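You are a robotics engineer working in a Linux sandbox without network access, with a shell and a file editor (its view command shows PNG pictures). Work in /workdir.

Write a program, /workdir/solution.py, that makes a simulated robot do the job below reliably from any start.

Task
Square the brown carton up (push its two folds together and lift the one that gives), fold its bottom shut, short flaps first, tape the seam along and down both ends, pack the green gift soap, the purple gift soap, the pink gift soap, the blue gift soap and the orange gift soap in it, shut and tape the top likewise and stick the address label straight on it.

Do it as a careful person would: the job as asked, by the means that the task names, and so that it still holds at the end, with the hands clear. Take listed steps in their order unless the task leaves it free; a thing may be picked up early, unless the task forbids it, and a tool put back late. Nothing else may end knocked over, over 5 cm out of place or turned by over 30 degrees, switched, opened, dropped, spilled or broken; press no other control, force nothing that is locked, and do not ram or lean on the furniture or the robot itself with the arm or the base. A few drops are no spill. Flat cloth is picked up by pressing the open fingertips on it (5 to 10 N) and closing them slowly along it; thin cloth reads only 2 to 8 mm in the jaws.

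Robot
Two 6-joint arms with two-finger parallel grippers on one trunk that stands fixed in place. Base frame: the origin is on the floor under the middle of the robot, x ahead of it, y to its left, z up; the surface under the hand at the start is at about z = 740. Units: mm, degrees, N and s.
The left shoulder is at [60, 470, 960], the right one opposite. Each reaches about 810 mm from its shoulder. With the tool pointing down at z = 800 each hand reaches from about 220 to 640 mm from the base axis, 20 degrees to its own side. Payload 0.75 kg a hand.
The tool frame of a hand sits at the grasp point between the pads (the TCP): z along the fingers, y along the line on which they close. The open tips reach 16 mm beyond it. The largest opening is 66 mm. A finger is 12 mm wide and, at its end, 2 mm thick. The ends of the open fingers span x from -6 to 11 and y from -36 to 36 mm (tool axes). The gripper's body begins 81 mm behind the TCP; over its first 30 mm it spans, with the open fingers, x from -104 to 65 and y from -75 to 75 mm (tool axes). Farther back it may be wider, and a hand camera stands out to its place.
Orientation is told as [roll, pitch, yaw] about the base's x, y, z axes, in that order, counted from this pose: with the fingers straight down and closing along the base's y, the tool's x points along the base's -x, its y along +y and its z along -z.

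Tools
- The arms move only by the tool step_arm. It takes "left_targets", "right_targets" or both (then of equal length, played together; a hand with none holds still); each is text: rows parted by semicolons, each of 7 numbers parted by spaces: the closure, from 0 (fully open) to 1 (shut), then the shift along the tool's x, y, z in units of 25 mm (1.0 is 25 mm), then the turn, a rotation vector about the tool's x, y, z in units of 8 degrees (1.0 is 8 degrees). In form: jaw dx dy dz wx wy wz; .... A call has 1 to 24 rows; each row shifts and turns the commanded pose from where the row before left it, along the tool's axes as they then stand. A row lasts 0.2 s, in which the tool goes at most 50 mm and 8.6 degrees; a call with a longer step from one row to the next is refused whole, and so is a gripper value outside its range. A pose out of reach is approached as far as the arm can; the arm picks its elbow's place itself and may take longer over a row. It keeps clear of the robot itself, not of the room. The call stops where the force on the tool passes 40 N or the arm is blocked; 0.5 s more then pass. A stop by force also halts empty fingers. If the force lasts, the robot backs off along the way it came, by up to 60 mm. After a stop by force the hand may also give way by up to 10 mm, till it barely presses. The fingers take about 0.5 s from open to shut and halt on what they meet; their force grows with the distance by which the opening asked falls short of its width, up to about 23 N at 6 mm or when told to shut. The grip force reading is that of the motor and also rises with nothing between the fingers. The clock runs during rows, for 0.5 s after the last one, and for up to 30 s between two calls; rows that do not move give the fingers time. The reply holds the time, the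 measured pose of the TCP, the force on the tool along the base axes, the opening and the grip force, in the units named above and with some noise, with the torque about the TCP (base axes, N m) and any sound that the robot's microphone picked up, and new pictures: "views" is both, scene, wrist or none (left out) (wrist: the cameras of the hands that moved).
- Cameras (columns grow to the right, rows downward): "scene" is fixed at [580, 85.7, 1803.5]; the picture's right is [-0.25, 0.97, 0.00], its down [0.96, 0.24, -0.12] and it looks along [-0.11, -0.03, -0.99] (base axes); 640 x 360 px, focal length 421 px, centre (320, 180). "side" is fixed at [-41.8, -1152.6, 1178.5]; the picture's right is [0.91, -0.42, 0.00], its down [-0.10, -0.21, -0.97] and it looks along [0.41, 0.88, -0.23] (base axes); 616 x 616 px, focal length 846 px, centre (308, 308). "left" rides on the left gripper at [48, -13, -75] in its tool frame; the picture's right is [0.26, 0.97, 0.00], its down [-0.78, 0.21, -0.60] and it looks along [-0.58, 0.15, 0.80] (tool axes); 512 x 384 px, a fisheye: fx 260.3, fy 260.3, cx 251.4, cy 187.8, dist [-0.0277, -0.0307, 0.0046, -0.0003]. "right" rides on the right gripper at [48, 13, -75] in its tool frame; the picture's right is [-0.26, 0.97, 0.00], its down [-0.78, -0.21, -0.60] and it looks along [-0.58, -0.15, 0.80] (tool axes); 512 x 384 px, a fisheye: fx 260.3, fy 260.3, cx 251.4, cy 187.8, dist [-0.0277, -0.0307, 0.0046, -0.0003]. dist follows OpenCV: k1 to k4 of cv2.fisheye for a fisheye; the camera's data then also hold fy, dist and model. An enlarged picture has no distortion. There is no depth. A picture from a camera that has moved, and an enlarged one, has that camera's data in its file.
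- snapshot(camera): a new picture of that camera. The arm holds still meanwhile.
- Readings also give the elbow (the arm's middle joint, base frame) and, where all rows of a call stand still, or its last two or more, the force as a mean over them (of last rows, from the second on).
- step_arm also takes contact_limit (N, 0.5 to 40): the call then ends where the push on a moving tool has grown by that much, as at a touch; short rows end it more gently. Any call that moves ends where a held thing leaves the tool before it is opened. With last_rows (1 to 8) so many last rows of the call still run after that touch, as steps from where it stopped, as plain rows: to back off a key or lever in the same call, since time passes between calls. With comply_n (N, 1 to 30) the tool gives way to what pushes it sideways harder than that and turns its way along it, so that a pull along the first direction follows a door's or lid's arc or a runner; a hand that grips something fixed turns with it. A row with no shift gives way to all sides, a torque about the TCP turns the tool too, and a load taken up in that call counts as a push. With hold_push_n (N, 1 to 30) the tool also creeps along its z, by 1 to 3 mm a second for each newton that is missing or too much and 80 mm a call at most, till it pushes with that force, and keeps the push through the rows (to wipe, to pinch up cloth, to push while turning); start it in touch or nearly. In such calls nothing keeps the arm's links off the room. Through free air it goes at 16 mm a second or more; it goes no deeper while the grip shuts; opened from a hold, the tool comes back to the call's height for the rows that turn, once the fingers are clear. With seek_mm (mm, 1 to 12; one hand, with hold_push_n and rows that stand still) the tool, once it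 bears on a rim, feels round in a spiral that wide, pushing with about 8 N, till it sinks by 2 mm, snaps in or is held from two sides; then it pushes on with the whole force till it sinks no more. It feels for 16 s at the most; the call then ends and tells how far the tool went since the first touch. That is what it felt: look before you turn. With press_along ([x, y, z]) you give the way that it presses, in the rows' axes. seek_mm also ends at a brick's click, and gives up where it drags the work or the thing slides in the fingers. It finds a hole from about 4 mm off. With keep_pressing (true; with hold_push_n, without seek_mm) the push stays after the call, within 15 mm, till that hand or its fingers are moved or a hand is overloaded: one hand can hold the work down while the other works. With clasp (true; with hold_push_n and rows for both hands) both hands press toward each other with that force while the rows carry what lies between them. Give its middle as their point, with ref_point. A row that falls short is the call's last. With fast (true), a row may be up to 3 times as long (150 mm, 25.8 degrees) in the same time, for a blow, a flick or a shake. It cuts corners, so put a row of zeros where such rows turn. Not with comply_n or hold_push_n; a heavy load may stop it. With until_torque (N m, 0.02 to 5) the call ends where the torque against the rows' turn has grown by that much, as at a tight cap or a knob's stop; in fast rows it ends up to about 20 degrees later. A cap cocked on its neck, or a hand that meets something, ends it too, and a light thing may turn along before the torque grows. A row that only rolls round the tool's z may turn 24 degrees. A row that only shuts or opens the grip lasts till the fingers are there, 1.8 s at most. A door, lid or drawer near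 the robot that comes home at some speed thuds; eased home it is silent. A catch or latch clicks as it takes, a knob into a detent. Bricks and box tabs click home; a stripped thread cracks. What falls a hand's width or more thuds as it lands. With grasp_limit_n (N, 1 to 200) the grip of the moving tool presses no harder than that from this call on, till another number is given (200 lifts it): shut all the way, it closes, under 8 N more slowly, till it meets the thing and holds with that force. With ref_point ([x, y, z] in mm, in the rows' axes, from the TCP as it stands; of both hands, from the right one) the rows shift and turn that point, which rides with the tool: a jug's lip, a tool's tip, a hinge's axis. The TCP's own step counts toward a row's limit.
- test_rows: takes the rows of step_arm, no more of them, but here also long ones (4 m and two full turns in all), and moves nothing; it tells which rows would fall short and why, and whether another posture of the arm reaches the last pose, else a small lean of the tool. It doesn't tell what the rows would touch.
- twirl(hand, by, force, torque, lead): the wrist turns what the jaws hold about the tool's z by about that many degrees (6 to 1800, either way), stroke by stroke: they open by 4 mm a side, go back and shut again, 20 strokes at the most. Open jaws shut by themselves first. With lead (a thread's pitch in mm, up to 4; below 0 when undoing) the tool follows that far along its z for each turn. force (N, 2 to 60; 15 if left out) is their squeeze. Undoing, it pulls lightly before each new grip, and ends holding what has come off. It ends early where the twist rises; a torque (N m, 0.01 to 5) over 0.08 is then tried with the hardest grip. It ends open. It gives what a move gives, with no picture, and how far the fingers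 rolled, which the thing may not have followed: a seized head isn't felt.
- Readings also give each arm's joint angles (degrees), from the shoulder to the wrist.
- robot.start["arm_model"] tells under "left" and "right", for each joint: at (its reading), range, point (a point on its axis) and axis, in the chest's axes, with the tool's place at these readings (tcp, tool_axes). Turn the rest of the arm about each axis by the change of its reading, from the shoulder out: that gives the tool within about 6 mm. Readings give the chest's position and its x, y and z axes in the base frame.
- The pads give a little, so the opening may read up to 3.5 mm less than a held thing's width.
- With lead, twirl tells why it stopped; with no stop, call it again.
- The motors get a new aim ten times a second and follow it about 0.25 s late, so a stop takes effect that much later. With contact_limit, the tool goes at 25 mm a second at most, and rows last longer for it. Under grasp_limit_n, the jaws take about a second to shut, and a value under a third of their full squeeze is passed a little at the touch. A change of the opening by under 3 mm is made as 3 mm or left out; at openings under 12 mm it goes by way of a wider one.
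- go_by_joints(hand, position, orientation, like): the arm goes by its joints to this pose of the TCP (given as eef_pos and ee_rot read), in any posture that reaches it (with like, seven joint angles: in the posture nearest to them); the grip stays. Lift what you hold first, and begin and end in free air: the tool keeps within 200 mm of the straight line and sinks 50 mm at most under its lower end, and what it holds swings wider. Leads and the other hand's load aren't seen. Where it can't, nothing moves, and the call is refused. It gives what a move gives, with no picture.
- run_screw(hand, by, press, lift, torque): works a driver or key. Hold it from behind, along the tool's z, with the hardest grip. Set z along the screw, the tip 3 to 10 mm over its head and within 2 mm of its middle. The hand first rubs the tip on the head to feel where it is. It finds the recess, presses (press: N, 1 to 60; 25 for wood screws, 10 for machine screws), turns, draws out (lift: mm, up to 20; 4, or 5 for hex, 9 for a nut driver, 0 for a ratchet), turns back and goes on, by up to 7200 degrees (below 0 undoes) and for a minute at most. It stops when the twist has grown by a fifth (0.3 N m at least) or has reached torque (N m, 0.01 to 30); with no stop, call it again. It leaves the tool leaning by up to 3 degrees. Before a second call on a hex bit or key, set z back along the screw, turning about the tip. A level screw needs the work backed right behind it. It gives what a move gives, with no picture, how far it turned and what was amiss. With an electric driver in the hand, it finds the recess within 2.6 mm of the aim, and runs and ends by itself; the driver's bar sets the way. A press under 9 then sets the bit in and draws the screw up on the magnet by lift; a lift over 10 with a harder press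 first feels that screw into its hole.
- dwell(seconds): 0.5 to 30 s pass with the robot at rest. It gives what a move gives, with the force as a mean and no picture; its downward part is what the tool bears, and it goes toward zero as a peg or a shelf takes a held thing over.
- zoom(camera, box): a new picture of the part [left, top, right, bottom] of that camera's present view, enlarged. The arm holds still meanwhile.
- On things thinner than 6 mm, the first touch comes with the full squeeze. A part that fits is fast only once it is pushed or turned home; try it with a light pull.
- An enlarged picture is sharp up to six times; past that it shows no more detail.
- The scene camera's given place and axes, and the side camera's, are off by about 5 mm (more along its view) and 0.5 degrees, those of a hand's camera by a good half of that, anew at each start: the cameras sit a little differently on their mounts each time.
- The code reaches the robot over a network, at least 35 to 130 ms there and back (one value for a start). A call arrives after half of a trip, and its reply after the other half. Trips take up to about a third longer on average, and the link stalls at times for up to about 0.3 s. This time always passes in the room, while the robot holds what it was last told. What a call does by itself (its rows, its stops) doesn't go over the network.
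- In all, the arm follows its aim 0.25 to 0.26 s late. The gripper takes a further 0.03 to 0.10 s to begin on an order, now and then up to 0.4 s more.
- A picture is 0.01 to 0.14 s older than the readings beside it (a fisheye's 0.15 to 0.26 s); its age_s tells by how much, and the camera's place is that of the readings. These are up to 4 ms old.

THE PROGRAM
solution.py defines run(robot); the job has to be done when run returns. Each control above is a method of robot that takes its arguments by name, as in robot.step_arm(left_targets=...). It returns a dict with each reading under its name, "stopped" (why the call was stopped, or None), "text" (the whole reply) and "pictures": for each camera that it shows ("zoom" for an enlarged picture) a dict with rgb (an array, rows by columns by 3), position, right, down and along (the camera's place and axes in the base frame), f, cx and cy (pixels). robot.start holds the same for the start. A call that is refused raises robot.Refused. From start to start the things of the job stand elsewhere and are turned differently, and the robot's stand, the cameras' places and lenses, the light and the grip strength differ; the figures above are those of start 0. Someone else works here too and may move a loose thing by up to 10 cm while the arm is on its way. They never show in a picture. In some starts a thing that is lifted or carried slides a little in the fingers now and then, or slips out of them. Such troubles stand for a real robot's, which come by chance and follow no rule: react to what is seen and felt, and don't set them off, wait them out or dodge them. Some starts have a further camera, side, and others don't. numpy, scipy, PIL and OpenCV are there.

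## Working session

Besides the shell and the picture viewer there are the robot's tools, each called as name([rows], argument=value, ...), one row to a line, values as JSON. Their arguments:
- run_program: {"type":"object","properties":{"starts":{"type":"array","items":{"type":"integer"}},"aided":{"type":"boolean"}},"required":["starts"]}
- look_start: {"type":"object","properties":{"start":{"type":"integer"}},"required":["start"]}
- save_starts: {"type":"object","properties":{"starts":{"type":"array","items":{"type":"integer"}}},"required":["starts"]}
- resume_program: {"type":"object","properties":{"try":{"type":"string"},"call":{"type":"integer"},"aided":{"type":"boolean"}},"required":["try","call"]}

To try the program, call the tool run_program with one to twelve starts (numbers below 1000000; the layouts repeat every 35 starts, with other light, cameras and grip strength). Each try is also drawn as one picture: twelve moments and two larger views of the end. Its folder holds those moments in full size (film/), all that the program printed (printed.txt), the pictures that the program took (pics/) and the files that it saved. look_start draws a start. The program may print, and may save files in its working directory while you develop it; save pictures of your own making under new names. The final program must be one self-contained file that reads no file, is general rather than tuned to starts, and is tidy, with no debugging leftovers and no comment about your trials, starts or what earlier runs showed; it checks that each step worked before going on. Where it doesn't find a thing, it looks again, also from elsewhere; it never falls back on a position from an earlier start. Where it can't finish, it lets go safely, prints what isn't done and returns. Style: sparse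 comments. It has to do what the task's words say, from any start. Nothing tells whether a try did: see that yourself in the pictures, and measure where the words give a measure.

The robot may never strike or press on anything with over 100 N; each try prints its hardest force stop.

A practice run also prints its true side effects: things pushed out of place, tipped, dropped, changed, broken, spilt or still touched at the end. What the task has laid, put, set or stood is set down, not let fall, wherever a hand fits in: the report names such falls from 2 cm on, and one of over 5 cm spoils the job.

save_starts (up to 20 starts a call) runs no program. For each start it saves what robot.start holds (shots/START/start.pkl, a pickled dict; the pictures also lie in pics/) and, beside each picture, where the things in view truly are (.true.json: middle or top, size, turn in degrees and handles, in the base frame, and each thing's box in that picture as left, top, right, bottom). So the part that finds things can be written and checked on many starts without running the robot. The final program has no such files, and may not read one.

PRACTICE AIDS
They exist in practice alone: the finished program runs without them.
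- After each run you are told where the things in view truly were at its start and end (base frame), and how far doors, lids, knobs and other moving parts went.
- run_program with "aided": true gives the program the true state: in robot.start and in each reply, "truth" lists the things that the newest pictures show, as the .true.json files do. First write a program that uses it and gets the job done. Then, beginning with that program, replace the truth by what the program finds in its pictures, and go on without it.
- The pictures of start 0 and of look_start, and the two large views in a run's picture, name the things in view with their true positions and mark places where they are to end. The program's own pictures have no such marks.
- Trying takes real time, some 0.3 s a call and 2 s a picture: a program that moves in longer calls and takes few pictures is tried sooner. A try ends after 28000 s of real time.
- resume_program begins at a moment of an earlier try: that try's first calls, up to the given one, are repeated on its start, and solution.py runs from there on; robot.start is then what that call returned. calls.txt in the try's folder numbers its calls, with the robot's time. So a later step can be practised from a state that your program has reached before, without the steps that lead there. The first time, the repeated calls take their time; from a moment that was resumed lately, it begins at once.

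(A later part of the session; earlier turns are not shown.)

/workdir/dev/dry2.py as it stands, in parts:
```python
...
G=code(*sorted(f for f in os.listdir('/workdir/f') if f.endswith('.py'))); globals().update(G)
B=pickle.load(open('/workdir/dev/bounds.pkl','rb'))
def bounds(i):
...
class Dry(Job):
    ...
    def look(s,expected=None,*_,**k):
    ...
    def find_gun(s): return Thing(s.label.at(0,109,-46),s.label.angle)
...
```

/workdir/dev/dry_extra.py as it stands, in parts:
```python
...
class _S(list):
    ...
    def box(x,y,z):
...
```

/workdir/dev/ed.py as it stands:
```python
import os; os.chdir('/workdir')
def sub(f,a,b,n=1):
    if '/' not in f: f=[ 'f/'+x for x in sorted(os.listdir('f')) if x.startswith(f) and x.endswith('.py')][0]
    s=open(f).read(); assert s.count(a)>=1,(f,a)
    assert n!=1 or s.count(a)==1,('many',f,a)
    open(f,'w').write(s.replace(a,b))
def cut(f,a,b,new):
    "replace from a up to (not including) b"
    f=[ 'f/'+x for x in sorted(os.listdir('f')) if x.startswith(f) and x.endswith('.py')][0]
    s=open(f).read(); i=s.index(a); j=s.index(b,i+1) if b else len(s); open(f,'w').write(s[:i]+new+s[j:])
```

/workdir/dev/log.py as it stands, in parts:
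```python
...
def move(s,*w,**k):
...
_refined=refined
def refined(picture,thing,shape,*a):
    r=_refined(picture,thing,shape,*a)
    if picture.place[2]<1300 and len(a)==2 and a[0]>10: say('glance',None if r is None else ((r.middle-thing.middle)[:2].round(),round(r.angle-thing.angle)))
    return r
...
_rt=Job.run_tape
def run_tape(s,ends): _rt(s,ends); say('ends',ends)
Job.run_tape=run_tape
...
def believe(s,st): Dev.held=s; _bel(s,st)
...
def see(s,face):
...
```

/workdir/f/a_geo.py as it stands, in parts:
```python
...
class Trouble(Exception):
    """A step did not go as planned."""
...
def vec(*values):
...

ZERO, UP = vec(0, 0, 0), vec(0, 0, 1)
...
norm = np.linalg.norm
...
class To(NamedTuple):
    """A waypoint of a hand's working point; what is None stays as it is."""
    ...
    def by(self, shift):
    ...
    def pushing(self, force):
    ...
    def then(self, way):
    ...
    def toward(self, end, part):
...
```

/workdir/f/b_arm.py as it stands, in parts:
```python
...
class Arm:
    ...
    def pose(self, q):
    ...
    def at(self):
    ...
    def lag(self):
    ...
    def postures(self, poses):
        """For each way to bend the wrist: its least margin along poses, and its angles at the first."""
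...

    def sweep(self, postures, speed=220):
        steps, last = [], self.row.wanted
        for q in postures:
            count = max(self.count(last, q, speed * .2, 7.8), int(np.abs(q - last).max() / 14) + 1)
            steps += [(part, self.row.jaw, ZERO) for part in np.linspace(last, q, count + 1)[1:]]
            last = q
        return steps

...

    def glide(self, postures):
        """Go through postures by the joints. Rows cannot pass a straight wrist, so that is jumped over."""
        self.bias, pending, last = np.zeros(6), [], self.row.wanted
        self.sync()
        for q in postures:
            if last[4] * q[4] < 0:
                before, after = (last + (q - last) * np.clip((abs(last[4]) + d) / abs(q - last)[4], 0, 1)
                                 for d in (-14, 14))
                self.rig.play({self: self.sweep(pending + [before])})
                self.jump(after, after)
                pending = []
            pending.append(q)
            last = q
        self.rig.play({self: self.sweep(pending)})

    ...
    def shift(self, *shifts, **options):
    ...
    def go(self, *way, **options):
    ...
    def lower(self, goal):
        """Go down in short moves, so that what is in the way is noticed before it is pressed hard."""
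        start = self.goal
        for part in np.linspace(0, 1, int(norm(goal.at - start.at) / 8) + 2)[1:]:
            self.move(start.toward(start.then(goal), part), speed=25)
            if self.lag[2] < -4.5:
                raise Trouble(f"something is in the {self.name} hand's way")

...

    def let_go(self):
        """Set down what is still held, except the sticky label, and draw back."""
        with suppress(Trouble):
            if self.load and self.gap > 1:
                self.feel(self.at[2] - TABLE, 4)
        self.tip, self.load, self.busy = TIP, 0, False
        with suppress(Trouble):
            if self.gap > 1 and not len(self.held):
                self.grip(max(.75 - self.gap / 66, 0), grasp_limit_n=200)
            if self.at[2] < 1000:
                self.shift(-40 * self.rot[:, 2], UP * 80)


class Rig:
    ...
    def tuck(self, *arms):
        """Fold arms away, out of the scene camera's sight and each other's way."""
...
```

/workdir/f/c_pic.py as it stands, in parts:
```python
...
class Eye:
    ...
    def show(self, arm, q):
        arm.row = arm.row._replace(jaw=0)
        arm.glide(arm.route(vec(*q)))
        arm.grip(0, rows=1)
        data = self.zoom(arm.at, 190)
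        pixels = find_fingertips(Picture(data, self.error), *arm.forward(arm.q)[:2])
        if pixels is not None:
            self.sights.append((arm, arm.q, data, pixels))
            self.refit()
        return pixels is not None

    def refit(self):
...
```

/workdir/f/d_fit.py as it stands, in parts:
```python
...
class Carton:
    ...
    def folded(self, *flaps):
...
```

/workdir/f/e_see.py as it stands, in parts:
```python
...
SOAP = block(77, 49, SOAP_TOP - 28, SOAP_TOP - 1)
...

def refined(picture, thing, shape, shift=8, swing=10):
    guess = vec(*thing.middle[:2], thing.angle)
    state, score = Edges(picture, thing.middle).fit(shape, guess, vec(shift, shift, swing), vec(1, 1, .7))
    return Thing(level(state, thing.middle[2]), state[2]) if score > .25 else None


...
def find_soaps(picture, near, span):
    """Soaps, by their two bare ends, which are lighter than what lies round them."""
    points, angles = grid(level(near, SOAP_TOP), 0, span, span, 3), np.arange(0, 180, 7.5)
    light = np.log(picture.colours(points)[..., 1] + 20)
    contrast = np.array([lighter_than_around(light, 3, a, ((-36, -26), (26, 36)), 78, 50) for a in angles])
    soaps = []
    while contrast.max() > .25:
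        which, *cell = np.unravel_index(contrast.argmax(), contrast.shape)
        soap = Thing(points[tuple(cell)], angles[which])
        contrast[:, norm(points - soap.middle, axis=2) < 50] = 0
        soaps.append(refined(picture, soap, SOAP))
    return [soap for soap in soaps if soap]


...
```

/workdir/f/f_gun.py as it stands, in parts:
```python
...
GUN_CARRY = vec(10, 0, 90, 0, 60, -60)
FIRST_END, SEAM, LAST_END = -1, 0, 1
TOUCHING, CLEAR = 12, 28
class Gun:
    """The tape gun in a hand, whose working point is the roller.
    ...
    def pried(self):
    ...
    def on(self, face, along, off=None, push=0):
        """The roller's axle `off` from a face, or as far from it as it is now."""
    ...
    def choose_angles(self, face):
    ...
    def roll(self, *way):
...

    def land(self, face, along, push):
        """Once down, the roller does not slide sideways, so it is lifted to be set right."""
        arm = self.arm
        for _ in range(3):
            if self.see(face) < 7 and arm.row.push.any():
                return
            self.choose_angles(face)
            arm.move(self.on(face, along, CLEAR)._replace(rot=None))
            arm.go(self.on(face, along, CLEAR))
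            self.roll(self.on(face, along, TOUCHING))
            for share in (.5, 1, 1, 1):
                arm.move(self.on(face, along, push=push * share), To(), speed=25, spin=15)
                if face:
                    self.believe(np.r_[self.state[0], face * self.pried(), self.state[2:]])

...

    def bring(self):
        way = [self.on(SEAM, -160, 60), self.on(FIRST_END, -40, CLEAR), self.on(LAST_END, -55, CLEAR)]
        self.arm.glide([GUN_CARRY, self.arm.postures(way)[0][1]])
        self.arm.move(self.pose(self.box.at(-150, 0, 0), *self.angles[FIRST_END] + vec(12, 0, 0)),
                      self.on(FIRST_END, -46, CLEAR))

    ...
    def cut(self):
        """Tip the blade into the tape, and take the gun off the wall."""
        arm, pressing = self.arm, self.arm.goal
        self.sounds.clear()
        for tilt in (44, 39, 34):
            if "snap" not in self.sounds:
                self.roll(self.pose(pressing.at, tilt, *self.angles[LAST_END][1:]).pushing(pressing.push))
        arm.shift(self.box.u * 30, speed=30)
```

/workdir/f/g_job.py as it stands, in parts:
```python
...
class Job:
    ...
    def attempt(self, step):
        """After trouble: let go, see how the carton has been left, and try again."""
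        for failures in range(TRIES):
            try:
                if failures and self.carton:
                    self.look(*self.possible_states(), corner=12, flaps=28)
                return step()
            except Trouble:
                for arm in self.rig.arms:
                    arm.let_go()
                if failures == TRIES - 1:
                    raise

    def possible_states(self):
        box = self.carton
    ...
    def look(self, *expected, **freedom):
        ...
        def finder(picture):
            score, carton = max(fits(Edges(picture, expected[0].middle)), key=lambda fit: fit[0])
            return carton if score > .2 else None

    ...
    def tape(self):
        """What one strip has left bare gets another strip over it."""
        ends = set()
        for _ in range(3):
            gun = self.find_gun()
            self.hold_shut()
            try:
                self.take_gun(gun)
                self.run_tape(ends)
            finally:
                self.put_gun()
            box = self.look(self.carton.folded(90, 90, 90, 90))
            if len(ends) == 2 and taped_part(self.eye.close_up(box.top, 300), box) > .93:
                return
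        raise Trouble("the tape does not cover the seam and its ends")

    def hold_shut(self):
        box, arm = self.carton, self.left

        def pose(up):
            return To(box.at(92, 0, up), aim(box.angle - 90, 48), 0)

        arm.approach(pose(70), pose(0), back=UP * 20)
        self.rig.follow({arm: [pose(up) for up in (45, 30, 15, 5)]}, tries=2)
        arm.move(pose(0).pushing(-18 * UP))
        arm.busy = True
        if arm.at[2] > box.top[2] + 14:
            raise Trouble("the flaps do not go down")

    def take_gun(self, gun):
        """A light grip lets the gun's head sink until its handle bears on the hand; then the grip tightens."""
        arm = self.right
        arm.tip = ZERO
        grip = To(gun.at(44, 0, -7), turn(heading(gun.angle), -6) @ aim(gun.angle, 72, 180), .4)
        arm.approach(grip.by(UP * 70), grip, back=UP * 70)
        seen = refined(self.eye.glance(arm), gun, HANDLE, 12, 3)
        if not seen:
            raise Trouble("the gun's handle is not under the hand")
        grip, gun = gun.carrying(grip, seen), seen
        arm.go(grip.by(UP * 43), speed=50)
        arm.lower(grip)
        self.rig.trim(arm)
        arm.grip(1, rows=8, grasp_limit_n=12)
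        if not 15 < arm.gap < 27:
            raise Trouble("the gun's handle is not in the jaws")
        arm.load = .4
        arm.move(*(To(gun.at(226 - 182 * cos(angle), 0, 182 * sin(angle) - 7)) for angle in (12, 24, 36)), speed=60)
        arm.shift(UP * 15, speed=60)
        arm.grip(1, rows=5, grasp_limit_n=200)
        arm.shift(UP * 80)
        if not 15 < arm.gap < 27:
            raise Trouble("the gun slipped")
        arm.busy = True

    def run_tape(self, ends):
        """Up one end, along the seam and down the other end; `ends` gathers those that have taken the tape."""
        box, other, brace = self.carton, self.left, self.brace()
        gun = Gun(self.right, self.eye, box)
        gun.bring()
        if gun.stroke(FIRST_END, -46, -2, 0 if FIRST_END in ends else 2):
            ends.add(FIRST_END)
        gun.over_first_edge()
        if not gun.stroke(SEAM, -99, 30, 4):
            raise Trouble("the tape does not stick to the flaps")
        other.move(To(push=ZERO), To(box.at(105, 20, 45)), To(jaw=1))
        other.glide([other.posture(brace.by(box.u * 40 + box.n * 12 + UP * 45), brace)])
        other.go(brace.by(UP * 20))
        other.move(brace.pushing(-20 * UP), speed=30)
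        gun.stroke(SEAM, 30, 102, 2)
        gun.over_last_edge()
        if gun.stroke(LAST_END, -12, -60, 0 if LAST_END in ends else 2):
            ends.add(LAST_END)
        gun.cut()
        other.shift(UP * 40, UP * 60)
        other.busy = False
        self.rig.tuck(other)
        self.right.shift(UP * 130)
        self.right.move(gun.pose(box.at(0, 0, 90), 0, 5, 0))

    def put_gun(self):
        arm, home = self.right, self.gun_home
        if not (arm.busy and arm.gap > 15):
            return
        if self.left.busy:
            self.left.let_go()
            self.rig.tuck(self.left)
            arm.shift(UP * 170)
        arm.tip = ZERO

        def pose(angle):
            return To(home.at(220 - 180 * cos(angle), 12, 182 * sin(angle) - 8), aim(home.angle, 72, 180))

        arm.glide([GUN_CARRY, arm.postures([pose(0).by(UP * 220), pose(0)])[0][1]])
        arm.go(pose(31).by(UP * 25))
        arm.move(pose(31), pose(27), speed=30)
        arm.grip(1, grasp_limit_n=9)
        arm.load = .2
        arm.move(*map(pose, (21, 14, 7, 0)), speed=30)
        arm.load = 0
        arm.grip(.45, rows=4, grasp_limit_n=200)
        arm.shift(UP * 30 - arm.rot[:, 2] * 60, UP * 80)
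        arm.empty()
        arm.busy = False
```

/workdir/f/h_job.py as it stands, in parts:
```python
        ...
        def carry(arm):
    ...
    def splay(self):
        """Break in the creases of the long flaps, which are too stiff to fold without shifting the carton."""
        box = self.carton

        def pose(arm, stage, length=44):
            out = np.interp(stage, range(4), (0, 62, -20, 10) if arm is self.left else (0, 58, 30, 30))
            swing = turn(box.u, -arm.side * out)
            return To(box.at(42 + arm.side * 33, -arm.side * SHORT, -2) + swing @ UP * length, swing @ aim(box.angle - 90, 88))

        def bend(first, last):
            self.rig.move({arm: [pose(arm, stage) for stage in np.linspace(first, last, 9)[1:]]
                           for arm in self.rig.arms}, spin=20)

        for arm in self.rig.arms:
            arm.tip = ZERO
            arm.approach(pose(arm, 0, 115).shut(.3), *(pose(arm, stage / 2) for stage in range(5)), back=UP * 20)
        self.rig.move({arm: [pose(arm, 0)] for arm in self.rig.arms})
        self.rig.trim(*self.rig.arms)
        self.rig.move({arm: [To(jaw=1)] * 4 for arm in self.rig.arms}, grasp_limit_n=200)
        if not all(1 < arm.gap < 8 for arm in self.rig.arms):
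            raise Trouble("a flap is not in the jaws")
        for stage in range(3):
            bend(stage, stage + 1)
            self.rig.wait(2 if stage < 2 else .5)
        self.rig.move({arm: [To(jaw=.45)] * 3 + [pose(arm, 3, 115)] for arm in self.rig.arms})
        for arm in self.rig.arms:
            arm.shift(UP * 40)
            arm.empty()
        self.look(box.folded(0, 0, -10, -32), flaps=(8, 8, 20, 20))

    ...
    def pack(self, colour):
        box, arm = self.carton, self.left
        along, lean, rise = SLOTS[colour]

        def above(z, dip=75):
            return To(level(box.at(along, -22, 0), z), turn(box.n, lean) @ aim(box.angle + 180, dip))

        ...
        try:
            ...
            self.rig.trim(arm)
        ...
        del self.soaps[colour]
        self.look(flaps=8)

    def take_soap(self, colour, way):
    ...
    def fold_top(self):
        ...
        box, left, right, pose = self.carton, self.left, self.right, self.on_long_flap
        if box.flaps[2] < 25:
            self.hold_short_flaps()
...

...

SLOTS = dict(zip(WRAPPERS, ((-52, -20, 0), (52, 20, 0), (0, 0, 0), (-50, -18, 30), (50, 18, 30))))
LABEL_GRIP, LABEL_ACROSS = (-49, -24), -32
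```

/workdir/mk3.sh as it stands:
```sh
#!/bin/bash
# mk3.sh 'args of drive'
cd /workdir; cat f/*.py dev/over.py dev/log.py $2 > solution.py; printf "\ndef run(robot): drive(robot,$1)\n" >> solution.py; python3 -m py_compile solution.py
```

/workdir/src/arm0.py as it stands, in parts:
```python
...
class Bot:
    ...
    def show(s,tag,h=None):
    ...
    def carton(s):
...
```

```bash
cd /workdir && cat > /tmp/e1.py <<'E'
import sys; sys.path.insert(0,'/workdir/dev')
from ed import *
# soaps, thresholds
sub('e','def refined(picture, thing, shape, shift=8, swing=10):','def refined(picture, thing, shape, shift=8, swing=10, least=.25):')
sub('e','state[2]) if score > .25 else None','state[2]) if score > least else None')
sub('e','while contrast.max() > .25:','while contrast.max() > .15:')
sub('e','refined(picture, soap, SOAP))','refined(picture, soap, SOAP, least=.42))')
sub('g','return carton if score > .2 else None','return carton if score > .28 else None')
sub('c','''        for arm in self.rig.arms:
            seen = sum(self.show(arm, q) for q in self.SHOWN)
            self.rig.tuck(arm)
            if seen < 3:
                raise Trouble(f"the scene camera did not see the {arm.name} fingers")
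''','''        def tied(arm):
            return sum(sight[0] is arm for sight in self.sights) >= 3

        for arm in self.rig.arms:
            for q in () if tied(arm) else self.SHOWN:
                self.show(arm, q)
            self.rig.tuck(arm)
            if not tied(arm):
                raise Trouble(f"the scene camera did not see the {arm.name} fingers")
''')
sub('c','''            self.refit()
        return pixels is not None
''','''            self.refit()
''')
# lower
sub('b','''            self.move(start.toward(start.then(goal), part), speed=25)
            if self.lag[2] < -4.5:
''','''            height = self.at[2]
            self.move(start.toward(start.then(goal), part), speed=25)
            if self.lag[2] < -4.5 and height - self.at[2] < 3:
''')
# let go
sub('b','''        with suppress(Trouble):
            if self.load and self.gap > 1:
''','''        with suppress(Trouble):
            if self.row.push.any():
                self.relax()
            if self.load and self.gap > 1:
''')
sub('b','''    def let_go(self):''','''    def relax(self):
        self.row = self.row._replace(slack=-self.row.slack)
        self.move(To(push=ZERO), To())

    def let_go(self):''')
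sub('b','''    def glide(self, postures):''','''    def glide(self, postures, speed=220):''')
sub('b','self.sweep(pending + [before])','self.sweep(pending + [before], speed)')
sub('b','self.sweep(pending)','self.sweep(pending, speed)')
sub('b','def sweep(self, postures, speed=220):','def sweep(self, postures, speed):')
# gun
cut('f','    def land(self','    def bring(self','''    def gauge(self, face):
        if face:
            self.believe(np.r_[self.state[0], face * self.pried(), self.state[2:]])

    def lift(self, face, along):
        self.arm.move(self.on(face, along, CLEAR)._replace(rot=None))
        self.gauge(face)
        self.arm.go(self.on(face, along, CLEAR))

    def land(self, face, along, most):
        """Once down, the roller does not slide sideways, so it is lifted to be set right."""
        arm = self.arm
        for _ in range(3):
            if self.see(face) < 7 and arm.row.push.any():
                return
            self.choose_angles(face)
            self.lift(face, along)
            self.roll(self.on(face, along, TOUCHING))
            push = most / 2
            for share in (.75, 1, 1, 1, 1):
                arm.move(self.on(face, along, push=push), To(), speed=25, spin=15)
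                self.gauge(face)
                if not face or self.pried() < 7:
                    push = most * share

    def stroke(self, face, first, last, rips):
        """Roll along a face, harder each time, until the tape has been heard to unroll that often."""
        for count, push in enumerate(self.FACES[face][-1]):
            if count:
                self.lift(face, last)
                self.arm.move(self.on(face, first, CLEAR), speed=60)
            self.sounds.clear()
            self.land(face, first, push)
            self.roll(*(self.on(face, along, push=norm(self.arm.row.push)) for along in ((first + last) / 2, last)))
            if self.sounds.count("rip") >= rips:
                return True
        return False

''')
sub('f','''        self.arm.glide([GUN_CARRY, self.arm.postures(way)[0][1]])
''','''        self.carry(*way)
''')
sub('f','''    def bring(self):
        way = [self.on(SEAM, -160, 60), self.on(FIRST_END, -40, CLEAR), self.on(LAST_END, -55, CLEAR)]
        self.carry(*way)
''','''    def carry(self, *way):
        """To the first of these poses, with the gun hanging free and the wrist bent down."""
        choices = self.arm.postures(way)
        if not choices:
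            raise Trouble(f"the gun cannot reach {way[0].at.round()} and on")
        self.arm.glide([GUN_CARRY, choices[0][1]])

    def bring(self):
        self.carry(self.on(SEAM, -160, 60), self.on(FIRST_END, -40, CLEAR), self.on(LAST_END, -55, CLEAR))
''')
sub('f','''        arm.shift(self.box.u * 30, speed=30)
''','''        arm.shift(self.box.u * 30, speed=30)

    def leave(self):
        """Up by the shoulder alone, as the friction of a stretched elbow would pass for a collision."""
        arm, above = self.arm, self.box.at(0, 0, 90)
        arm.glide([arm.row.wanted - vec(0, max(above[2] - arm.at[2], 0) / 10, 0, 0, 0, 0)], speed=70)
        arm.move(self.pose(above, 0, 5, 0), speed=70, spin=25)
''')
cut('g','            gun = self.find_gun()\n            self.hold_shut()','            box = self.look(self.carton.folded(90, 90, 90, 90))','''            lying = self.find_gun()
            self.hold_shut()
            gun = self.take_gun(lying)
            try:
                self.run_tape(gun, ends)
            finally:
                self.put_gun(gun)
''')
sub('g','''        if not 15 < arm.gap < 27:
            raise Trouble("the gun's handle is not in the jaws")''','''        if not 15 < arm.gap < 34:
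            raise Trouble("the gun's handle is not in the jaws")''')
sub('g','''        arm.busy = True

    def run_tape(self, ends):''','''        arm.busy = True
        return Gun(arm, self.eye, self.carton)

    def run_tape(self, gun, ends):''')
sub('g','''        gun = Gun(self.right, self.eye, box)
''','')
sub('g','brace.pushing(-20 * UP)','brace.pushing(-18 * UP)')
cut('g','''        other.shift(UP * 40, UP * 60)
        other.busy = False
        self.rig.tuck(other)''','''        def pose(angle):
            return To(home.at(220''','''
    def put_gun(self, gun):
        arm, other, home = self.right, self.left, self.gun_home

''')
sub('g','''        arm.glide([GUN_CARRY, arm.postures([pose(0).by(UP * 220), pose(0)])[0][1]])
''','''        if arm.gap < 15:
            raise Trouble("the gun slipped")
        other.shift(UP * 40, UP * 60)
        other.busy = False
        self.rig.tuck(other)
        gun.leave()
        arm.tip = ZERO
        gun.carry(pose(0).by(UP * 220), pose(0))
''')
# top flaps
sub('h','(0, 62, -20, 10)','(0, 62, -20, 18)')
sub('h','box.folded(0, 0, -10, -32), flaps=(8, 8, 20, 20))','box.folded(*SPLAYED), flaps=(8, 8, 20, 20))')
sub('h','        self.look(flaps=8)\n','        self.look(box.folded(*SPLAYED), flaps=8)\n')
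sub('h','if box.flaps[2] < 25:','if box.flaps[2] < 25 or box.flaps[:2].min() < 45:')
sub('h','SLOTS = dict','SPLAYED = (0, 0, -10, -29)\nSLOTS = dict')
sub('dev/log.py','def refined(picture,thing,shape,*a):\n    r=_refined(picture,thing,shape,*a)','def refined(picture,thing,shape,*a,**k):\n    r=_refined(picture,thing,shape,*a,**k)')
sub('dev/log.py','def run_tape(s,ends): _rt(s,ends)','def run_tape(s,gun,ends): _rt(s,gun,ends)')
E
python3 /tmp/e1.py && ./mk3.sh "" && nproc && cat dev/dry2.py | head -120; cat dev/all.sh
```

```text
2
"kinematic dry run of the job over layouts: python3 dry2.py [-v] layouts..."
from ld import *
from lay import layout
from fake import Fake
import traceback,os
G=code(*sorted(f for f in os.listdir('/workdir/f') if f.endswith('.py'))); globals().update(G)
B=pickle.load(open('/workdir/dev/bounds.pkl','rb'))
def bounds(i):
    E,c,a=B[i]; lx=layout(i)['label'][0]
    if i in (9,16,17,21,34): E=min((208,258,308),key=lambda e:abs(lx-e-118)); c=(E+(355 if i==34 else 378),c[1],740)
    return E,Thing(vec(*c),a)
G['SAG'][:]=0; G['STICTION'][:]=0; G['STICTION_LOADED'][:]=0; G['STIFFNESS'][:]*=1e3
class Dry(Job):
    stage=''
    def look(s,expected=None,*_,**k):
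        if expected is not None and not hasattr(s,'edge'): expected=Carton(LYING,s.L['c'],s.L['yaw']+90,2)
        s.carton=s.rig.carton=expected or s.carton; s.rig.tuck(); return s.carton
    def find_label(s,*a): return Thing(vec(*s.L['label'],824),s.L.get('lyaw',-90)+90)
    def find_gun(s): return Thing(s.label.at(0,109,-46),s.label.angle)
    def find_soaps(s): return {k:Thing(vec(*c,779),y) for k,(c,y) in s.L['soaps'].items()}
Eye.survey=lambda s:None
G['refined']=lambda p,t,*a:t; G['taped_part']=lambda *a:1; G['find_label']=lambda p,near,span,angle:Thing(near,angle)
def feel(s,reach,way=-UP): z=752 if s.side<0 else 741.5; s.move(To(level(s.at,z))); return s.at[2]
Arm.feel=feel
_read=Arm.read
def read(s,r):
    _read(s,r); s.gap=getattr(s.rig,'gap',s.gap)
Arm.read=read
GAPS=dict(take_soap=49,stand_up=3,take_gun=21,splay=3,drag=3,pack=49,take_label=.5)
def wrapstage(n):
    f=getattr(Job,n)
    def g(s,*a,**k):
        old=s.stage; s.stage=n; s.rig.gap=GAPS.get(n,getattr(s.rig,'gap',0)); r=f(s,*a,**k); s.stage=old; return r
    setattr(Dry,n,g)
ST='slide pin lift_fold stand_up fold_short_flaps fold_long_flaps hold_shut take_gun run_tape put_gun clasp splay pack drag hold_short_flaps fold_top take_label lay_label press_label'.split()
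for n in ST:
    if hasattr(Job,n): wrapstage(n)
if os.path.exists('/workdir/dev/dry_extra.py'): exec(open('/workdir/dev/dry_extra.py').read())
GUNPTS=(GUN_FACES.reshape(-1,3)-GUN_GRIP)@GUN_IN_HAND.T
V='-v' in sys.argv; ids=[int(a) for a in sys.argv[1:] if a[0]!='-'] or range(35)
for i in ids:
    r=Fake(i,G); j=Dry(r); j.L=layout(i); G['find_bounds']=lambda *a:bounds(i); W={}
    def watch(h,q):
        a=r.A[h]; p,R,(P,_)=a.forward(q); o=p+(np.vstack([HAND_OUTLINE,GUNPTS]) if j.stage=='run_tape' and h=='right' else HAND_OUTLINE)@R.T; w=W.setdefault((j.stage,h[0]),[0,999,999,999,999])
        if j.stage==os.environ.get('DRAW'): TRACE.append(o)
        if os.environ.get('DECK')==j.stage and ((o[:,2]<839)&(o[:,0]<185)).any():
            k=np.argmin(np.where(o[:,2]<839,o[:,0],999)); print(h,o[k].round(),'tool',((o[k]-p)@R).round(),'tcp',p.round(),[f'{f.name}:{f.lineno}' for f in traceback.extract_stack()[-12:-4] if f.name not in ('g','move','play','call')])
        low=o[o[:,2]<839]; w[0]=max(w[0],norm(P[3]-P[0])); w[1]=min(w[1],margin(q)); w[2]=min(w[2],abs(q[4]))
        w[3]=min(w[3],low[:,0].min()-185 if len(low) else 999); w[4]=min(w[4],((o[:,2]-740)*.72-j.rig.card.ahead(o)+999*((o[:,1]<getattr(j,'right_bound',0)+5)|(o[:,1]>getattr(j,'right_bound',0)+490))).min())
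    r.watch=watch; r.both=lambda:hands_apart(r,j.stage); msg=''
    try:
        for step in STEPS: step(j) if callable(step) else getattr(j,step)()
    except Trouble as t: msg=f'FAIL {j.stage}: {t}'+(traceback.format_exc() if V else '')
    bad=[f"{k[0][:12]}.{k[1]}:"+','.join(n+f'{v:.0f}' for n,v,b in zip(('w','m','s','deck','card'),w,(w[0]>564,w[1]<3,w[2]<6,w[3]<0,w[4]<5)) if b or V) for k,w in W.items() if V or w[0]>564 or w[1]<3 or w[2]<6 or w[3]<0 or w[4]<5]
    print(i,f't{r.t:.0f}',('\n  ' if V else ' ').join(bad),'|',*[f'{k[0][:9]}.{k[1]}{v:.0f}' for k,v in LEAN.items() if v>4],'| near',*[f'{k[:11]}{v:.0f}' for k,v in NEAR.items() if v<30],msg); '-w' in sys.argv and print(*[(k,v) for k,v in WHERE.items() if NEAR[k]<30],sep='\n'); os.environ.get("K") and print({k:round(v) for k,v in NEAR.items() if k[:1]=="L" and v<110}); LEAN.clear(); NEAR.clear(); WHERE.clear()
    if TRACE:
        pic=Picture(r.start['pictures']['scene']); im=cv2.resize(pic.rgb,None,fx=2,fy=2); P=np.vstack(TRACE); TRACE.clear(); c=j.rig.card
        gap=(P[:,2]-740)*.72-c.ahead(P)
        for p in pic.pixel(P[gap<3]): cv2.circle(im,tuple((2*p).astype(int).tolist()),2,(255,0,0),-1)
        for p in pic.pixel(np.array([c.at(0,y) for y in range(-300,300,10)])): cv2.circle(im,tuple((2*p).astype(int).tolist()),1,(0,255,255),-1)
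        m=(2*pic.pixel(c.at(-60,-100))).astype(int); im=im[max(m[1]-200,0):m[1]+200,max(m[0]-280,0):m[0]+280].copy(); cv2.putText(im,str(i),(4,16),0,.55,(255,255,0),2)
        globals().setdefault('IMS',[]).append(im); sheet(IMS,3)
#!/bin/bash
cd /workdir/dev; export OMP_NUM_THREADS=1
python3 dry2.py $(seq 0 17) > /tmp/d1.txt 2>&1 & python3 dry2.py $(seq 18 34) > /tmp/d2.txt 2>&1; wait; cat /tmp/d1.txt /tmp/d2.txt | cut -c1-260
```

```bash
cd /workdir/dev && cat dry_extra.py | head -40; sed -i "s/G\['refined'\]=lambda p,t,\*a:t/G['refined']=lambda p,t,*a,**k:t/; s/j.stage=='run_tape' and h=='right'/j.stage in('run_tape','put_gun') and h=='right' and a.load>.3/" dry2.py; time ./all.sh
```

```text
STEPS=[lambda j:[s() for n,s in j.steps()]]
Dry.find_soap=lambda s,c:s.soaps[c]
Dry.find_label=lambda s,near,span,angle=0:Thing(vec(*s.L['label'],824),s.L.get('lyaw',-90)+90) if angle==0 else Thing(near,angle)
Eye.glance=lambda *a:None
class _S(list):
    def __contains__(s,x): return x!='snap'
    def count(s,x): return 9
_ri=Rig.__init__
def _i(s,r): _ri(s,r); s.sounds=_S()
Rig.__init__=_i
_eased=Arm.eased
def eased(s,p):
    q=_eased(s,p)
    if q is not p and sys._getframe(2).f_code.co_name=='track' and sys._getframe(3).f_code.co_name!='track' and 'postures' not in [sys._getframe(k).f_code.co_name for k in (3,4)]:
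        k=(j.stage,s.name[0]); LEAN[k]=max(LEAN.get(k,0),norm(turn_between(p.rot,q.rot)))
    return q
Arm.eased=eased; LEAN={}
if '-q' in sys.argv:
    _play=Rig.play
    def play(s,paths,**k):
        if j.stage in os.environ.get('S','').split(): print(j.stage,*[f'{a.name[0]} {p[-1][0].round()}' for a,p in paths.items()],sys._getframe(2).f_lineno)
        _play(s,paths,**k)
    Rig.play=play
def _cloud():
    P=[]
    def box(x,y,z):
        g=np.array(np.meshgrid(*[np.linspace(a,b,max(2,int((b-a)/14)+1)) for a,b in (x,y,z)])).reshape(3,-1).T
        P.append(g[((g==[x[0],y[0],z[0]])|(g==[x[1],y[1],z[1]])).any(axis=1)])
    box((-28,28),(-75,75),(-98,-73)); box((45,65),(-25,25),(-90,-70)); box((-110,-60),(-25,25),(-138,-96)); box((-32,32),(-32,32),(-200,-98))
    return np.vstack(P)
CLOUD=_cloud()
def hand_cloud(a,q,jaw):
    p,R,_=a.forward(q); g=33*(1-jaw)
    F=[(sx*x,sy*(g+y),z) for z,x,y in ((16,5,2),(5,9,8),(-5,12,13),(-20,17,19),(-35,22,25),(-50,30,25),(-70,30,25)) for sx in (-1,0,1) for sy in (-1,1)]
    return p+np.vstack([CLOUD,F])@R.T
NEAR={}
def hands_apart(r,stage):
    c=[hand_cloud(r.A[h],r.q[h],r.jaw[h]) for h in ('left','right')]
    from scipy.spatial.distance import cdist
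    for k,(h,o) in enumerate((('left','right'),('right','left'))):
0 t1031  | | near lift_fold24 fold_short_24 run_tape29 splay10 hold_short_23 fold_top25 lay_label6 
1 t1043 lay_label.r:deck-14 | | near lift_fold23 fold_short_25 run_tape29 splay10 hold_short_23 fold_top25 lay_label10 
2 t1009 lay_label.r:deck-6 | | near lift_fold23 fold_short_24 run_tape29 splay10 hold_short_23 fold_top25 lay_label7 
3 t1017 lay_label.r:deck-2 | | near lift_fold24 fold_short_21 run_tape29 splay10 hold_short_23 fold_top25 lay_label9 
4 t1003  | | near lift_fold24 fold_short_21 run_tape29 splay10 hold_short_23 fold_top25 lay_label9 
5 t1009  | | near lift_fold24 fold_short_23 run_tape29 splay10 hold_short_23 fold_top25 lay_label6 
6 t1035  | | near lift_fold24 run_tape29 splay10 hold_short_23 fold_top25 lay_label6 
7 t990  | | near lift_fold25 fold_short_21 run_tape29 splay11 hold_short_23 fold_top25 lay_label9 
8 t1001  | | near lift_fold24 fold_short_21 run_tape29 splay10 hold_short_23 fold_top25 lay_label9 
9 t1035  | | near lift_fold24 fold_short_26 run_tape29 splay10 hold_short_23 fold_top25 lay_label6 
10 t1034 lay_label.r:deck-7 | | near lift_fold24 fold_short_27 run_tape29 splay10 hold_short_23 fold_top25 lay_label7 
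11 t1004  | | near lift_fold24 fold_short_21 run_tape29 splay10 hold_short_23 fold_top25 lay_label6 
12 t1031 lay_label.r:deck-7 | | near lift_fold24 fold_short_27 run_tape29 splay10 hold_short_23 fold_top25 lay_label7 
13 t1036 lay_label.r:deck-7 | | near lift_fold24 fold_short_27 run_tape29 splay10 hold_short_23 fold_top25 lay_label7 
14 t1008  | | near lift_fold24 fold_short_21 run_tape29 splay10 hold_short_23 fold_top25 lay_label6 
15 t1033 lay_label.r:deck-23 | | near lift_fold23 fold_short_25 run_tape29 splay10 hold_short_23 fold_top25 lay_label10 
16 t996 take_label.r:deck-1 lay_label.r:deck-15 | | near lift_fold23 fold_short_21 run_tape29 splay10 hold_short_23 fold_top25 lay_label11 
17 t994  | | near lift_fold24 fold_short_21 run_tape29 splay10 hold_short_23 fold_top25 lay_label9 
18 t1008 take_label.r:deck-4 lay_label.r:deck-7 | | near lift_fold24 fold_short_23 run_tape29 splay10 hold_short_23 fold_top25 lay_label8 
19 t994  | | near lift_fold25 fold_short_19 run_tape30 splay12 hold_short_23 fold_top25 lay_label6 
20 t1010 lay_label.r:deck-7 | | near lift_fold24 fold_short_26 run_tape29 splay10 hold_short_23 fold_top25 lay_label7 
21 t1026 lay_label.r:deck-2 | | near lift_fold24 fold_short_21 run_tape29 splay10 hold_short_23 fold_top25 lay_label8 
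22 t1010  | | near lift_fold24 fold_short_21 run_tape29 splay10 hold_short_23 fold_top25 lay_label6 
23 t997 lay_label.r:deck-0 | | near lift_fold24 fold_short_21 run_tape29 splay10 hold_short_23 fold_top25 lay_label9 
24 t1002  | | near lift_fold24 fold_short_21 run_tape29 splay10 hold_short_23 fold_top25 lay_label11 
25 t1002 lay_label.r:deck-16 | | near lift_fold23 fold_short_21 run_tape29 splay10 hold_short_23 fold_top25 lay_label11 
26 t997  | | near lift_fold25 fold_short_20 run_tape29 splay11 hold_short_23 fold_top25 lay_label9 
27 t1036 lift_fold.l:deck-1 lay_label.r:deck-23 | | near lift_fold17 fold_short_25 run_tape29 splay10 hold_short_23 fold_top25 lay_label10 
28 t1036 .r:m3 put_gun.r:m2 clasp.r:m3 take_label.r:m3 | | near lift_fold24 run_tape29 splay10 hold_short_23 fold_top25 lay_label6 
29 t1032 pin.l:deck-4 lift_fold.l:deck-13 take_label.r:deck-4 lay_label.r:deck-19 | | near lift_fold11 fold_short_25 run_tape29 splay10 hold_short_23 fold_top25 lay_label11 
30 t1007 lay_label.r:deck-20 | | near lift_fold23 fold_short_21 run_tape29 splay10 hold_short_23 fold_top25 lay_label11 
31 t1003 pack.l:card-25 | | near lift_fold24 fold_short_21 run_tape29 splay10 hold_short_23 fold_top25 lay_label9 
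32 t1021 pin.l:deck-3 lift_fold.l:deck-3 take_label.r:deck-3 lay_label.r:deck-13 | | near lift_fold20 fold_short_21 run_tape29 splay10 hold_short_23 fold_top25 lay_label12 
33 t994  | | near lift_fold24 fold_short_17 splay18 hold_short_23 fold_top25 lay_label6 
34 t1043 lay_label.r:deck-7 | | near lift_fold23 fold_short_26 run_tape29 splay10 hold_short_23 fold_top25 lay_label7 
real	2m26.327s
user	4m39.629s
sys	0m1.562s
```

run_program(starts=[99,97,50,66,103,54,63,51,69,35,60,44], aided=true)

```text
start 99: the program ran to its end; ended at 574 s after 339 calls; force stops 0; side effects: none; picture: runs/124_start99/film.png
truly, at the start (base frame, mm): brown carton middle [423.0, -14.0, 742.0], turned -90.0 degrees; green gift soap middle [287.0, 333.0, 764.0], turned -88.0 degrees; brown carton inside top [384.0, -14.0, 818.0], turned -90.0 degrees; purple gift soap middle [285.0, 223.0, 764.0], turned -95.0 degrees; pink gift soap middle [372.0, 331.0, 764.0], turned -93.0 degrees; blue gift soap middle [370.0, 221.0, 764.0], turned -86.0 degrees; orange gift soap middle [456.0, 275.0, 764.0], turned -89.0 degrees; address label middle [318.0, -480.0, 824.0], turned -91.0 degrees; brown carton front bottom flap middle [339.0, -14.0, 742.0], turned to 0.0 degrees (shut 90.0, open 0.0); brown carton left bottom flap middle [343.0, 21.0, 748.0], turned to 0.0 degrees (shut 90.0, open 0.0); brown carton left wall middle [423.0, 21.0, 748.0], turned to 2.0 degrees (shut 90.0, open 0.0); brown carton back bottom flap middle [340.0, -164.0, 751.0], turned to 0.0 degrees (shut 90.0, open 0.0); brown carton back wall middle [424.0, -164.0, 751.0], turned to 178.0 degrees (shut 90.0, open 0.0); brown carton right bottom flap middle [344.0, -199.0, 744.0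], turned to -0.0 degrees (shut 90.0, open 0.0); brown carton left top flap middle [503.0, 21.0, 748.0], turned to 0.0 degrees (shut 90.0, open 0.0); brown carton front top flap middle [507.0, -14.0, 742.0], turned to 0.0 degrees (shut 90.0, open 0.0)
truly, at the end (base frame, mm): brown carton middle [444.0, 41.0, 742.0], turned -80.0 degrees; green gift soap middle [287.0, 333.0, 764.0], turned -88.0 degrees; brown carton inside top [405.0, 34.0, 818.0], turned -80.0 degrees; purple gift soap middle [285.0, 223.0, 764.0], turned -95.0 degrees; pink gift soap middle [372.0, 331.0, 764.0], turned -93.0 degrees; blue gift soap middle [370.0, 221.0, 764.0], turned -86.0 degrees; orange gift soap middle [456.0, 275.0, 764.0], turned -89.0 degrees; address label middle [318.0, -480.0, 824.0], turned -91.0 degrees; brown carton front bottom flap middle [362.0, 26.0, 742.0], turned to 0.1 degrees (shut 90.0, open 0.0); brown carton left bottom flap middle [359.0, 63.0, 758.0], turned to 0.2 degrees (shut 90.0, open 0.0); brown carton back bottom flap middle [388.0, -119.0, 770.0], turned to -1.1 degrees (shut 90.0, open 0.0); brown carton right bottom flap middle [398.0, -154.0, 754.0], turned to 1.0 degrees (shut 90.0, open 0.0); brown carton left wall middle [438.0, 77.0, 758.0], turned to 9.2 degrees (shut 90.0, open 0.0); brown carton back wall middle [471.0, -104.0, 770.0], turned to 170.8 degrees (shut 90.0, open 0.0); brown carton left top flap middle [517.0, 91.0, 758.0], turned to 0.2 degrees (shut 90.0, open 0.0); brown carton front top flap middle [527.0, 56.0, 742.0], turned to 0.3 degrees (shut 90.0, open 0.0)
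truly, parts that move: brown carton front bottom flap turns from 90 (shut) to 0 (open) degrees: 0 at the start, -1 to 1.5 on the way, 0.1 at the end; brown carton left bottom flap turns from 90 (shut) to 0 (open) degrees: 0 at the start, -1.1 to 0.4 on the way, 0.2 at the end; brown carton left wall turns from 90 (shut) to 0 (open) degrees: 2 at the start, 2 to 43.7 on the way, 9.2 at the end; brown carton back bottom flap turns from 90 (shut) to 0 (open) degrees: 0 at the start, -1.2 to 0.4 on the way, -1.1 at the end; brown carton back wall turns from 90 (shut) to 0 (open) degrees: 178 at the start, 136.3 to 178 on the way, 170.8 at the end; brown carton right bottom flap turns from 90 (shut) to 0 (open) degrees: -0 at the start, -0 to 4.1 on the way, 1 at the end; brown carton left top flap turns from 90 (shut) to 0 (open) degrees: 0 at the start, 0 to 0.4 on the way, 0.2 at the end; brown carton front top flap turns from 90 (shut) to 0 (open) degrees: 0 at the start, -0.2 to 0.4 on the way, 0.3 at the end

start 97: the program ran to its end; ended at 1205 s after 642 calls; force stops 1, the hardest at 40 N; side effects: none; picture: runs/124_start97/film.png
truly, at the start (base frame, mm): brown carton middle [356.0, -56.0, 742.0], turned -88.0 degrees; green gift soap middle [308.0, 305.0, 764.0], turned -93.0 degrees; brown carton inside top [317.0, -57.0, 818.0], turned -88.0 degrees; purple gift soap middle [296.0, 196.0, 764.0], turned -100.0 degrees; pink gift soap middle [393.0, 296.0, 764.0], turned -98.0 degrees; blue gift soap middle [380.0, 186.0, 764.0], turned -91.0 degrees; orange gift soap middle [471.0, 231.0, 764.0], turned -94.0 degrees; address label middle [335.0, -521.0, 824.0], turned -90.0 degrees; brown carton left wall middle [355.0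, -21.0, 748.0], turned to 2.0 degrees (shut 90.0, open 0.0); soap board middle [386.0, 241.0, 744.0], turned -96.0 degrees; brown carton left bottom flap middle [275.0, -23.0, 748.0], turned to 0.0 degrees (shut 90.0, open 0.0); brown carton front bottom flap middle [273.0, -58.0, 742.0], turned to 0.0 degrees (shut 90.0, open 0.0); brown carton left top flap middle [435.0, -18.0, 748.0], turned to 0.0 degrees (shut 90.0, open 0.0); brown carton front top flap middle [440.0, -53.0, 742.0], turned to 0.0 degrees (shut 90.0, open 0.0); brown carton back wall middle [361.0, -205.0, 751.0], turned to 178.0 degrees (shut 90.0, open 0.0); brown carton back bottom flap middle [278.0, -208.0, 751.0], turned to 0.0 degrees (shut 90.0, open 0.0)
truly, at the end (base frame, mm): brown carton middle [359.0, -185.0, 787.0], turned 133.0 degrees; green gift soap middle [442.0, -197.0, 762.0], turned -136.0 degrees; brown carton inside top [415.0, -133.0, 748.0], turned 133.0 degrees; purple gift soap middle [345.0, -100.0, 762.0], turned -131.0 degrees; pink gift soap middle [396.0, -147.0, 758.0], turned -136.0 degrees; blue gift soap middle [436.0, -185.0, 792.0], turned -136.0 degrees; orange gift soap middle [358.0, -104.0, 792.0], turned -136.0 degrees; address label middle [335.0, -521.0, 824.0], turned -90.0 degrees; brown carton right top flap middle [338.0, -50.0, 867.0], turned to 1.4 degrees (shut 90.0, open 0.0); brown carton left top flap middle [489.0, -212.0, 867.0], turned to 1.5 degrees (shut 90.0, open 0.0); brown carton front top flap middle [346.0, -198.0, 867.0], turned to -28.6 degrees (shut 90.0, open 0.0); brown carton back top flap middle [466.0, -78.0, 871.0], turned to 3.7 degrees (shut 90.0, open 0.0); brown carton right wall middle [338.0, -49.0, 787.0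], turned to 87.7 degrees (shut 90.0, open 0.0); brown carton left wall middle [490.0, -213.0, 787.0], turned to 87.7 degrees (shut 90.0, open 0.0); brown carton right bottom flap middle [364.0, -76.0, 745.0], turned to 89.7 degrees (shut 90.0, open 0.0); brown carton back wall middle [468.0, -77.0, 787.0], turned to 92.3 degrees (shut 90.0, open 0.0)
truly, parts that move: brown carton left wall turns from 90 (shut) to 0 (open) degrees: 2 at the start, 2 to 135 on the way, 87.7 at the end; brown carton left bottom flap turns from 90 (shut) to 0 (open) degrees: 0 at the start, 0 to 149.9 on the way, 89.7 at the end; brown carton front bottom flap turns from 90 (shut) to 0 (open) degrees: 0 at the start, -5.7 to 90.3 on the way, 90 at the end; brown carton left top flap turns from 90 (shut) to 0 (open) degrees: 0 at the start, 0 to 2.5 on the way, 1.5 at the end; brown carton front top flap turns from 90 (shut) to 0 (open) degrees: 0 at the start, -55.3 to 4 on the way, -28.6 at the end; brown carton back wall turns from 90 (shut) to 0 (open) degrees: 178 at the start, 45 to 178 on the way, 92.3 at the end; brown carton back bottom flap turns from 90 (shut) to 0 (open) degrees: 0 at the start, -1.6 to 90.4 on the way, 90 at the end; brown carton back top flap turns from 90 (shut) to 0 (open) degrees: 0 at the start, -60.1 to 18.2 on the way, 3.7 at the end

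start 50: the program ran to its end; ended at 1812 s after 1020 calls; force stops 0; side effects: none; picture: runs/124_start50/film.png
truly, at the start (base frame, mm): brown carton middle [406.0, 13.0, 742.0], turned -77.0 degrees; green gift soap middle [578.0, 235.0, 764.0], turned 82.0 degrees; brown carton inside top [368.0, 4.0, 818.0], turned -77.0 degrees; purple gift soap middle [599.0, 343.0, 764.0], turned 75.0 degrees; pink gift soap middle [495.0, 251.0, 764.0], turned 77.0 degrees; blue gift soap middle [515.0, 359.0, 764.0], turned 84.0 degrees; orange gift soap middle [422.0, 320.0, 764.0], turned 81.0 degrees; address label middle [343.0, -479.0, 824.0], turned -88.0 degrees; brown carton front bottom flap middle [325.0, -6.0, 742.0], turned to 0.0 degrees (shut 90.0, open 0.0); brown carton back bottom flap middle [360.0, -152.0, 751.0], turned to 0.0 degrees (shut 90.0, open 0.0); brown carton left bottom flap middle [321.0, 29.0, 748.0], turned to 0.0 degrees (shut 90.0, open 0.0); brown carton back wall middle [441.0, -133.0, 751.0], turned to 178.0 degrees (shut 90.0, open 0.0); brown carton left wall middle [398.0, 47.0, 748.0], turned to 2.0 degrees (shut 90.0, open 0.0); brown carton right bottom flap middle [371.0, -185.0, 744.0], turned to -0.0 degrees (shut 90.0, open 0.0); brown carton right wall middle [449.0, -167.0, 744.0], turned to 2.0 degrees (shut 90.0, open 0.0); brown carton front top flap middle [488.0, 33.0, 742.0], turned to 0.0 degrees (shut 90.0, open 0.0)
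truly, at the end (base frame, mm): brown carton middle [328.0, -170.0, 787.0], turned 140.0 degrees; green gift soap middle [410.0, -172.0, 762.0], turned 49.0 degrees; brown carton inside top [377.0, -111.0, 748.0], turned 140.0 degrees; purple gift soap middle [310.0, -89.0, 762.0], turned -125.0 degrees; pink gift soap middle [360.0, -130.0, 758.0], turned 50.0 degrees; blue gift soap middle [405.0, -161.0, 792.0], turned 54.0 degrees; orange gift soap middle [318.0, -93.0, 792.0], turned 52.0 degrees; address label middle [348.0, -131.0, 835.0], turned -131.0 degrees; label feeder middle [367.0, -482.0, 786.0], turned -86.0 degrees
truly, parts that move: brown carton front bottom flap turns from 90 (shut) to 0 (open) degrees: 0 at the start, -5.2 to 90.3 on the way, 90 at the end; brown carton back bottom flap turns from 90 (shut) to 0 (open) degrees: 0 at the start, -1.6 to 90.4 on the way, 90 at the end; brown carton left bottom flap turns from 90 (shut) to 0 (open) degrees: 0 at the start, 0 to 149.6 on the way, 89.7 at the end; brown carton back wall turns from 90 (shut) to 0 (open) degrees: 178 at the start, 45 to 178 on the way, 91.9 at the end; brown carton left wall turns from 90 (shut) to 0 (open) degrees: 2 at the start, 2 to 135 on the way, 88.1 at the end; brown carton right bottom flap turns from 90 (shut) to 0 (open) degrees: -0 at the start, -0 to 150.7 on the way, 89.7 at the end; brown carton right wall turns from 90 (shut) to 0 (open) degrees: 2 at the start, 2 to 135 on the way, 88.1 at the end; brown carton front top flap turns from 90 (shut) to 0 (open) degrees: 0 at the start, -55.9 to 90.3 on the way, 90.3 at the end

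start 66: the program ran to its end; ended at 1306 s after 753 calls; force stops 0; side effects: none; picture: runs/124_start66/film.png
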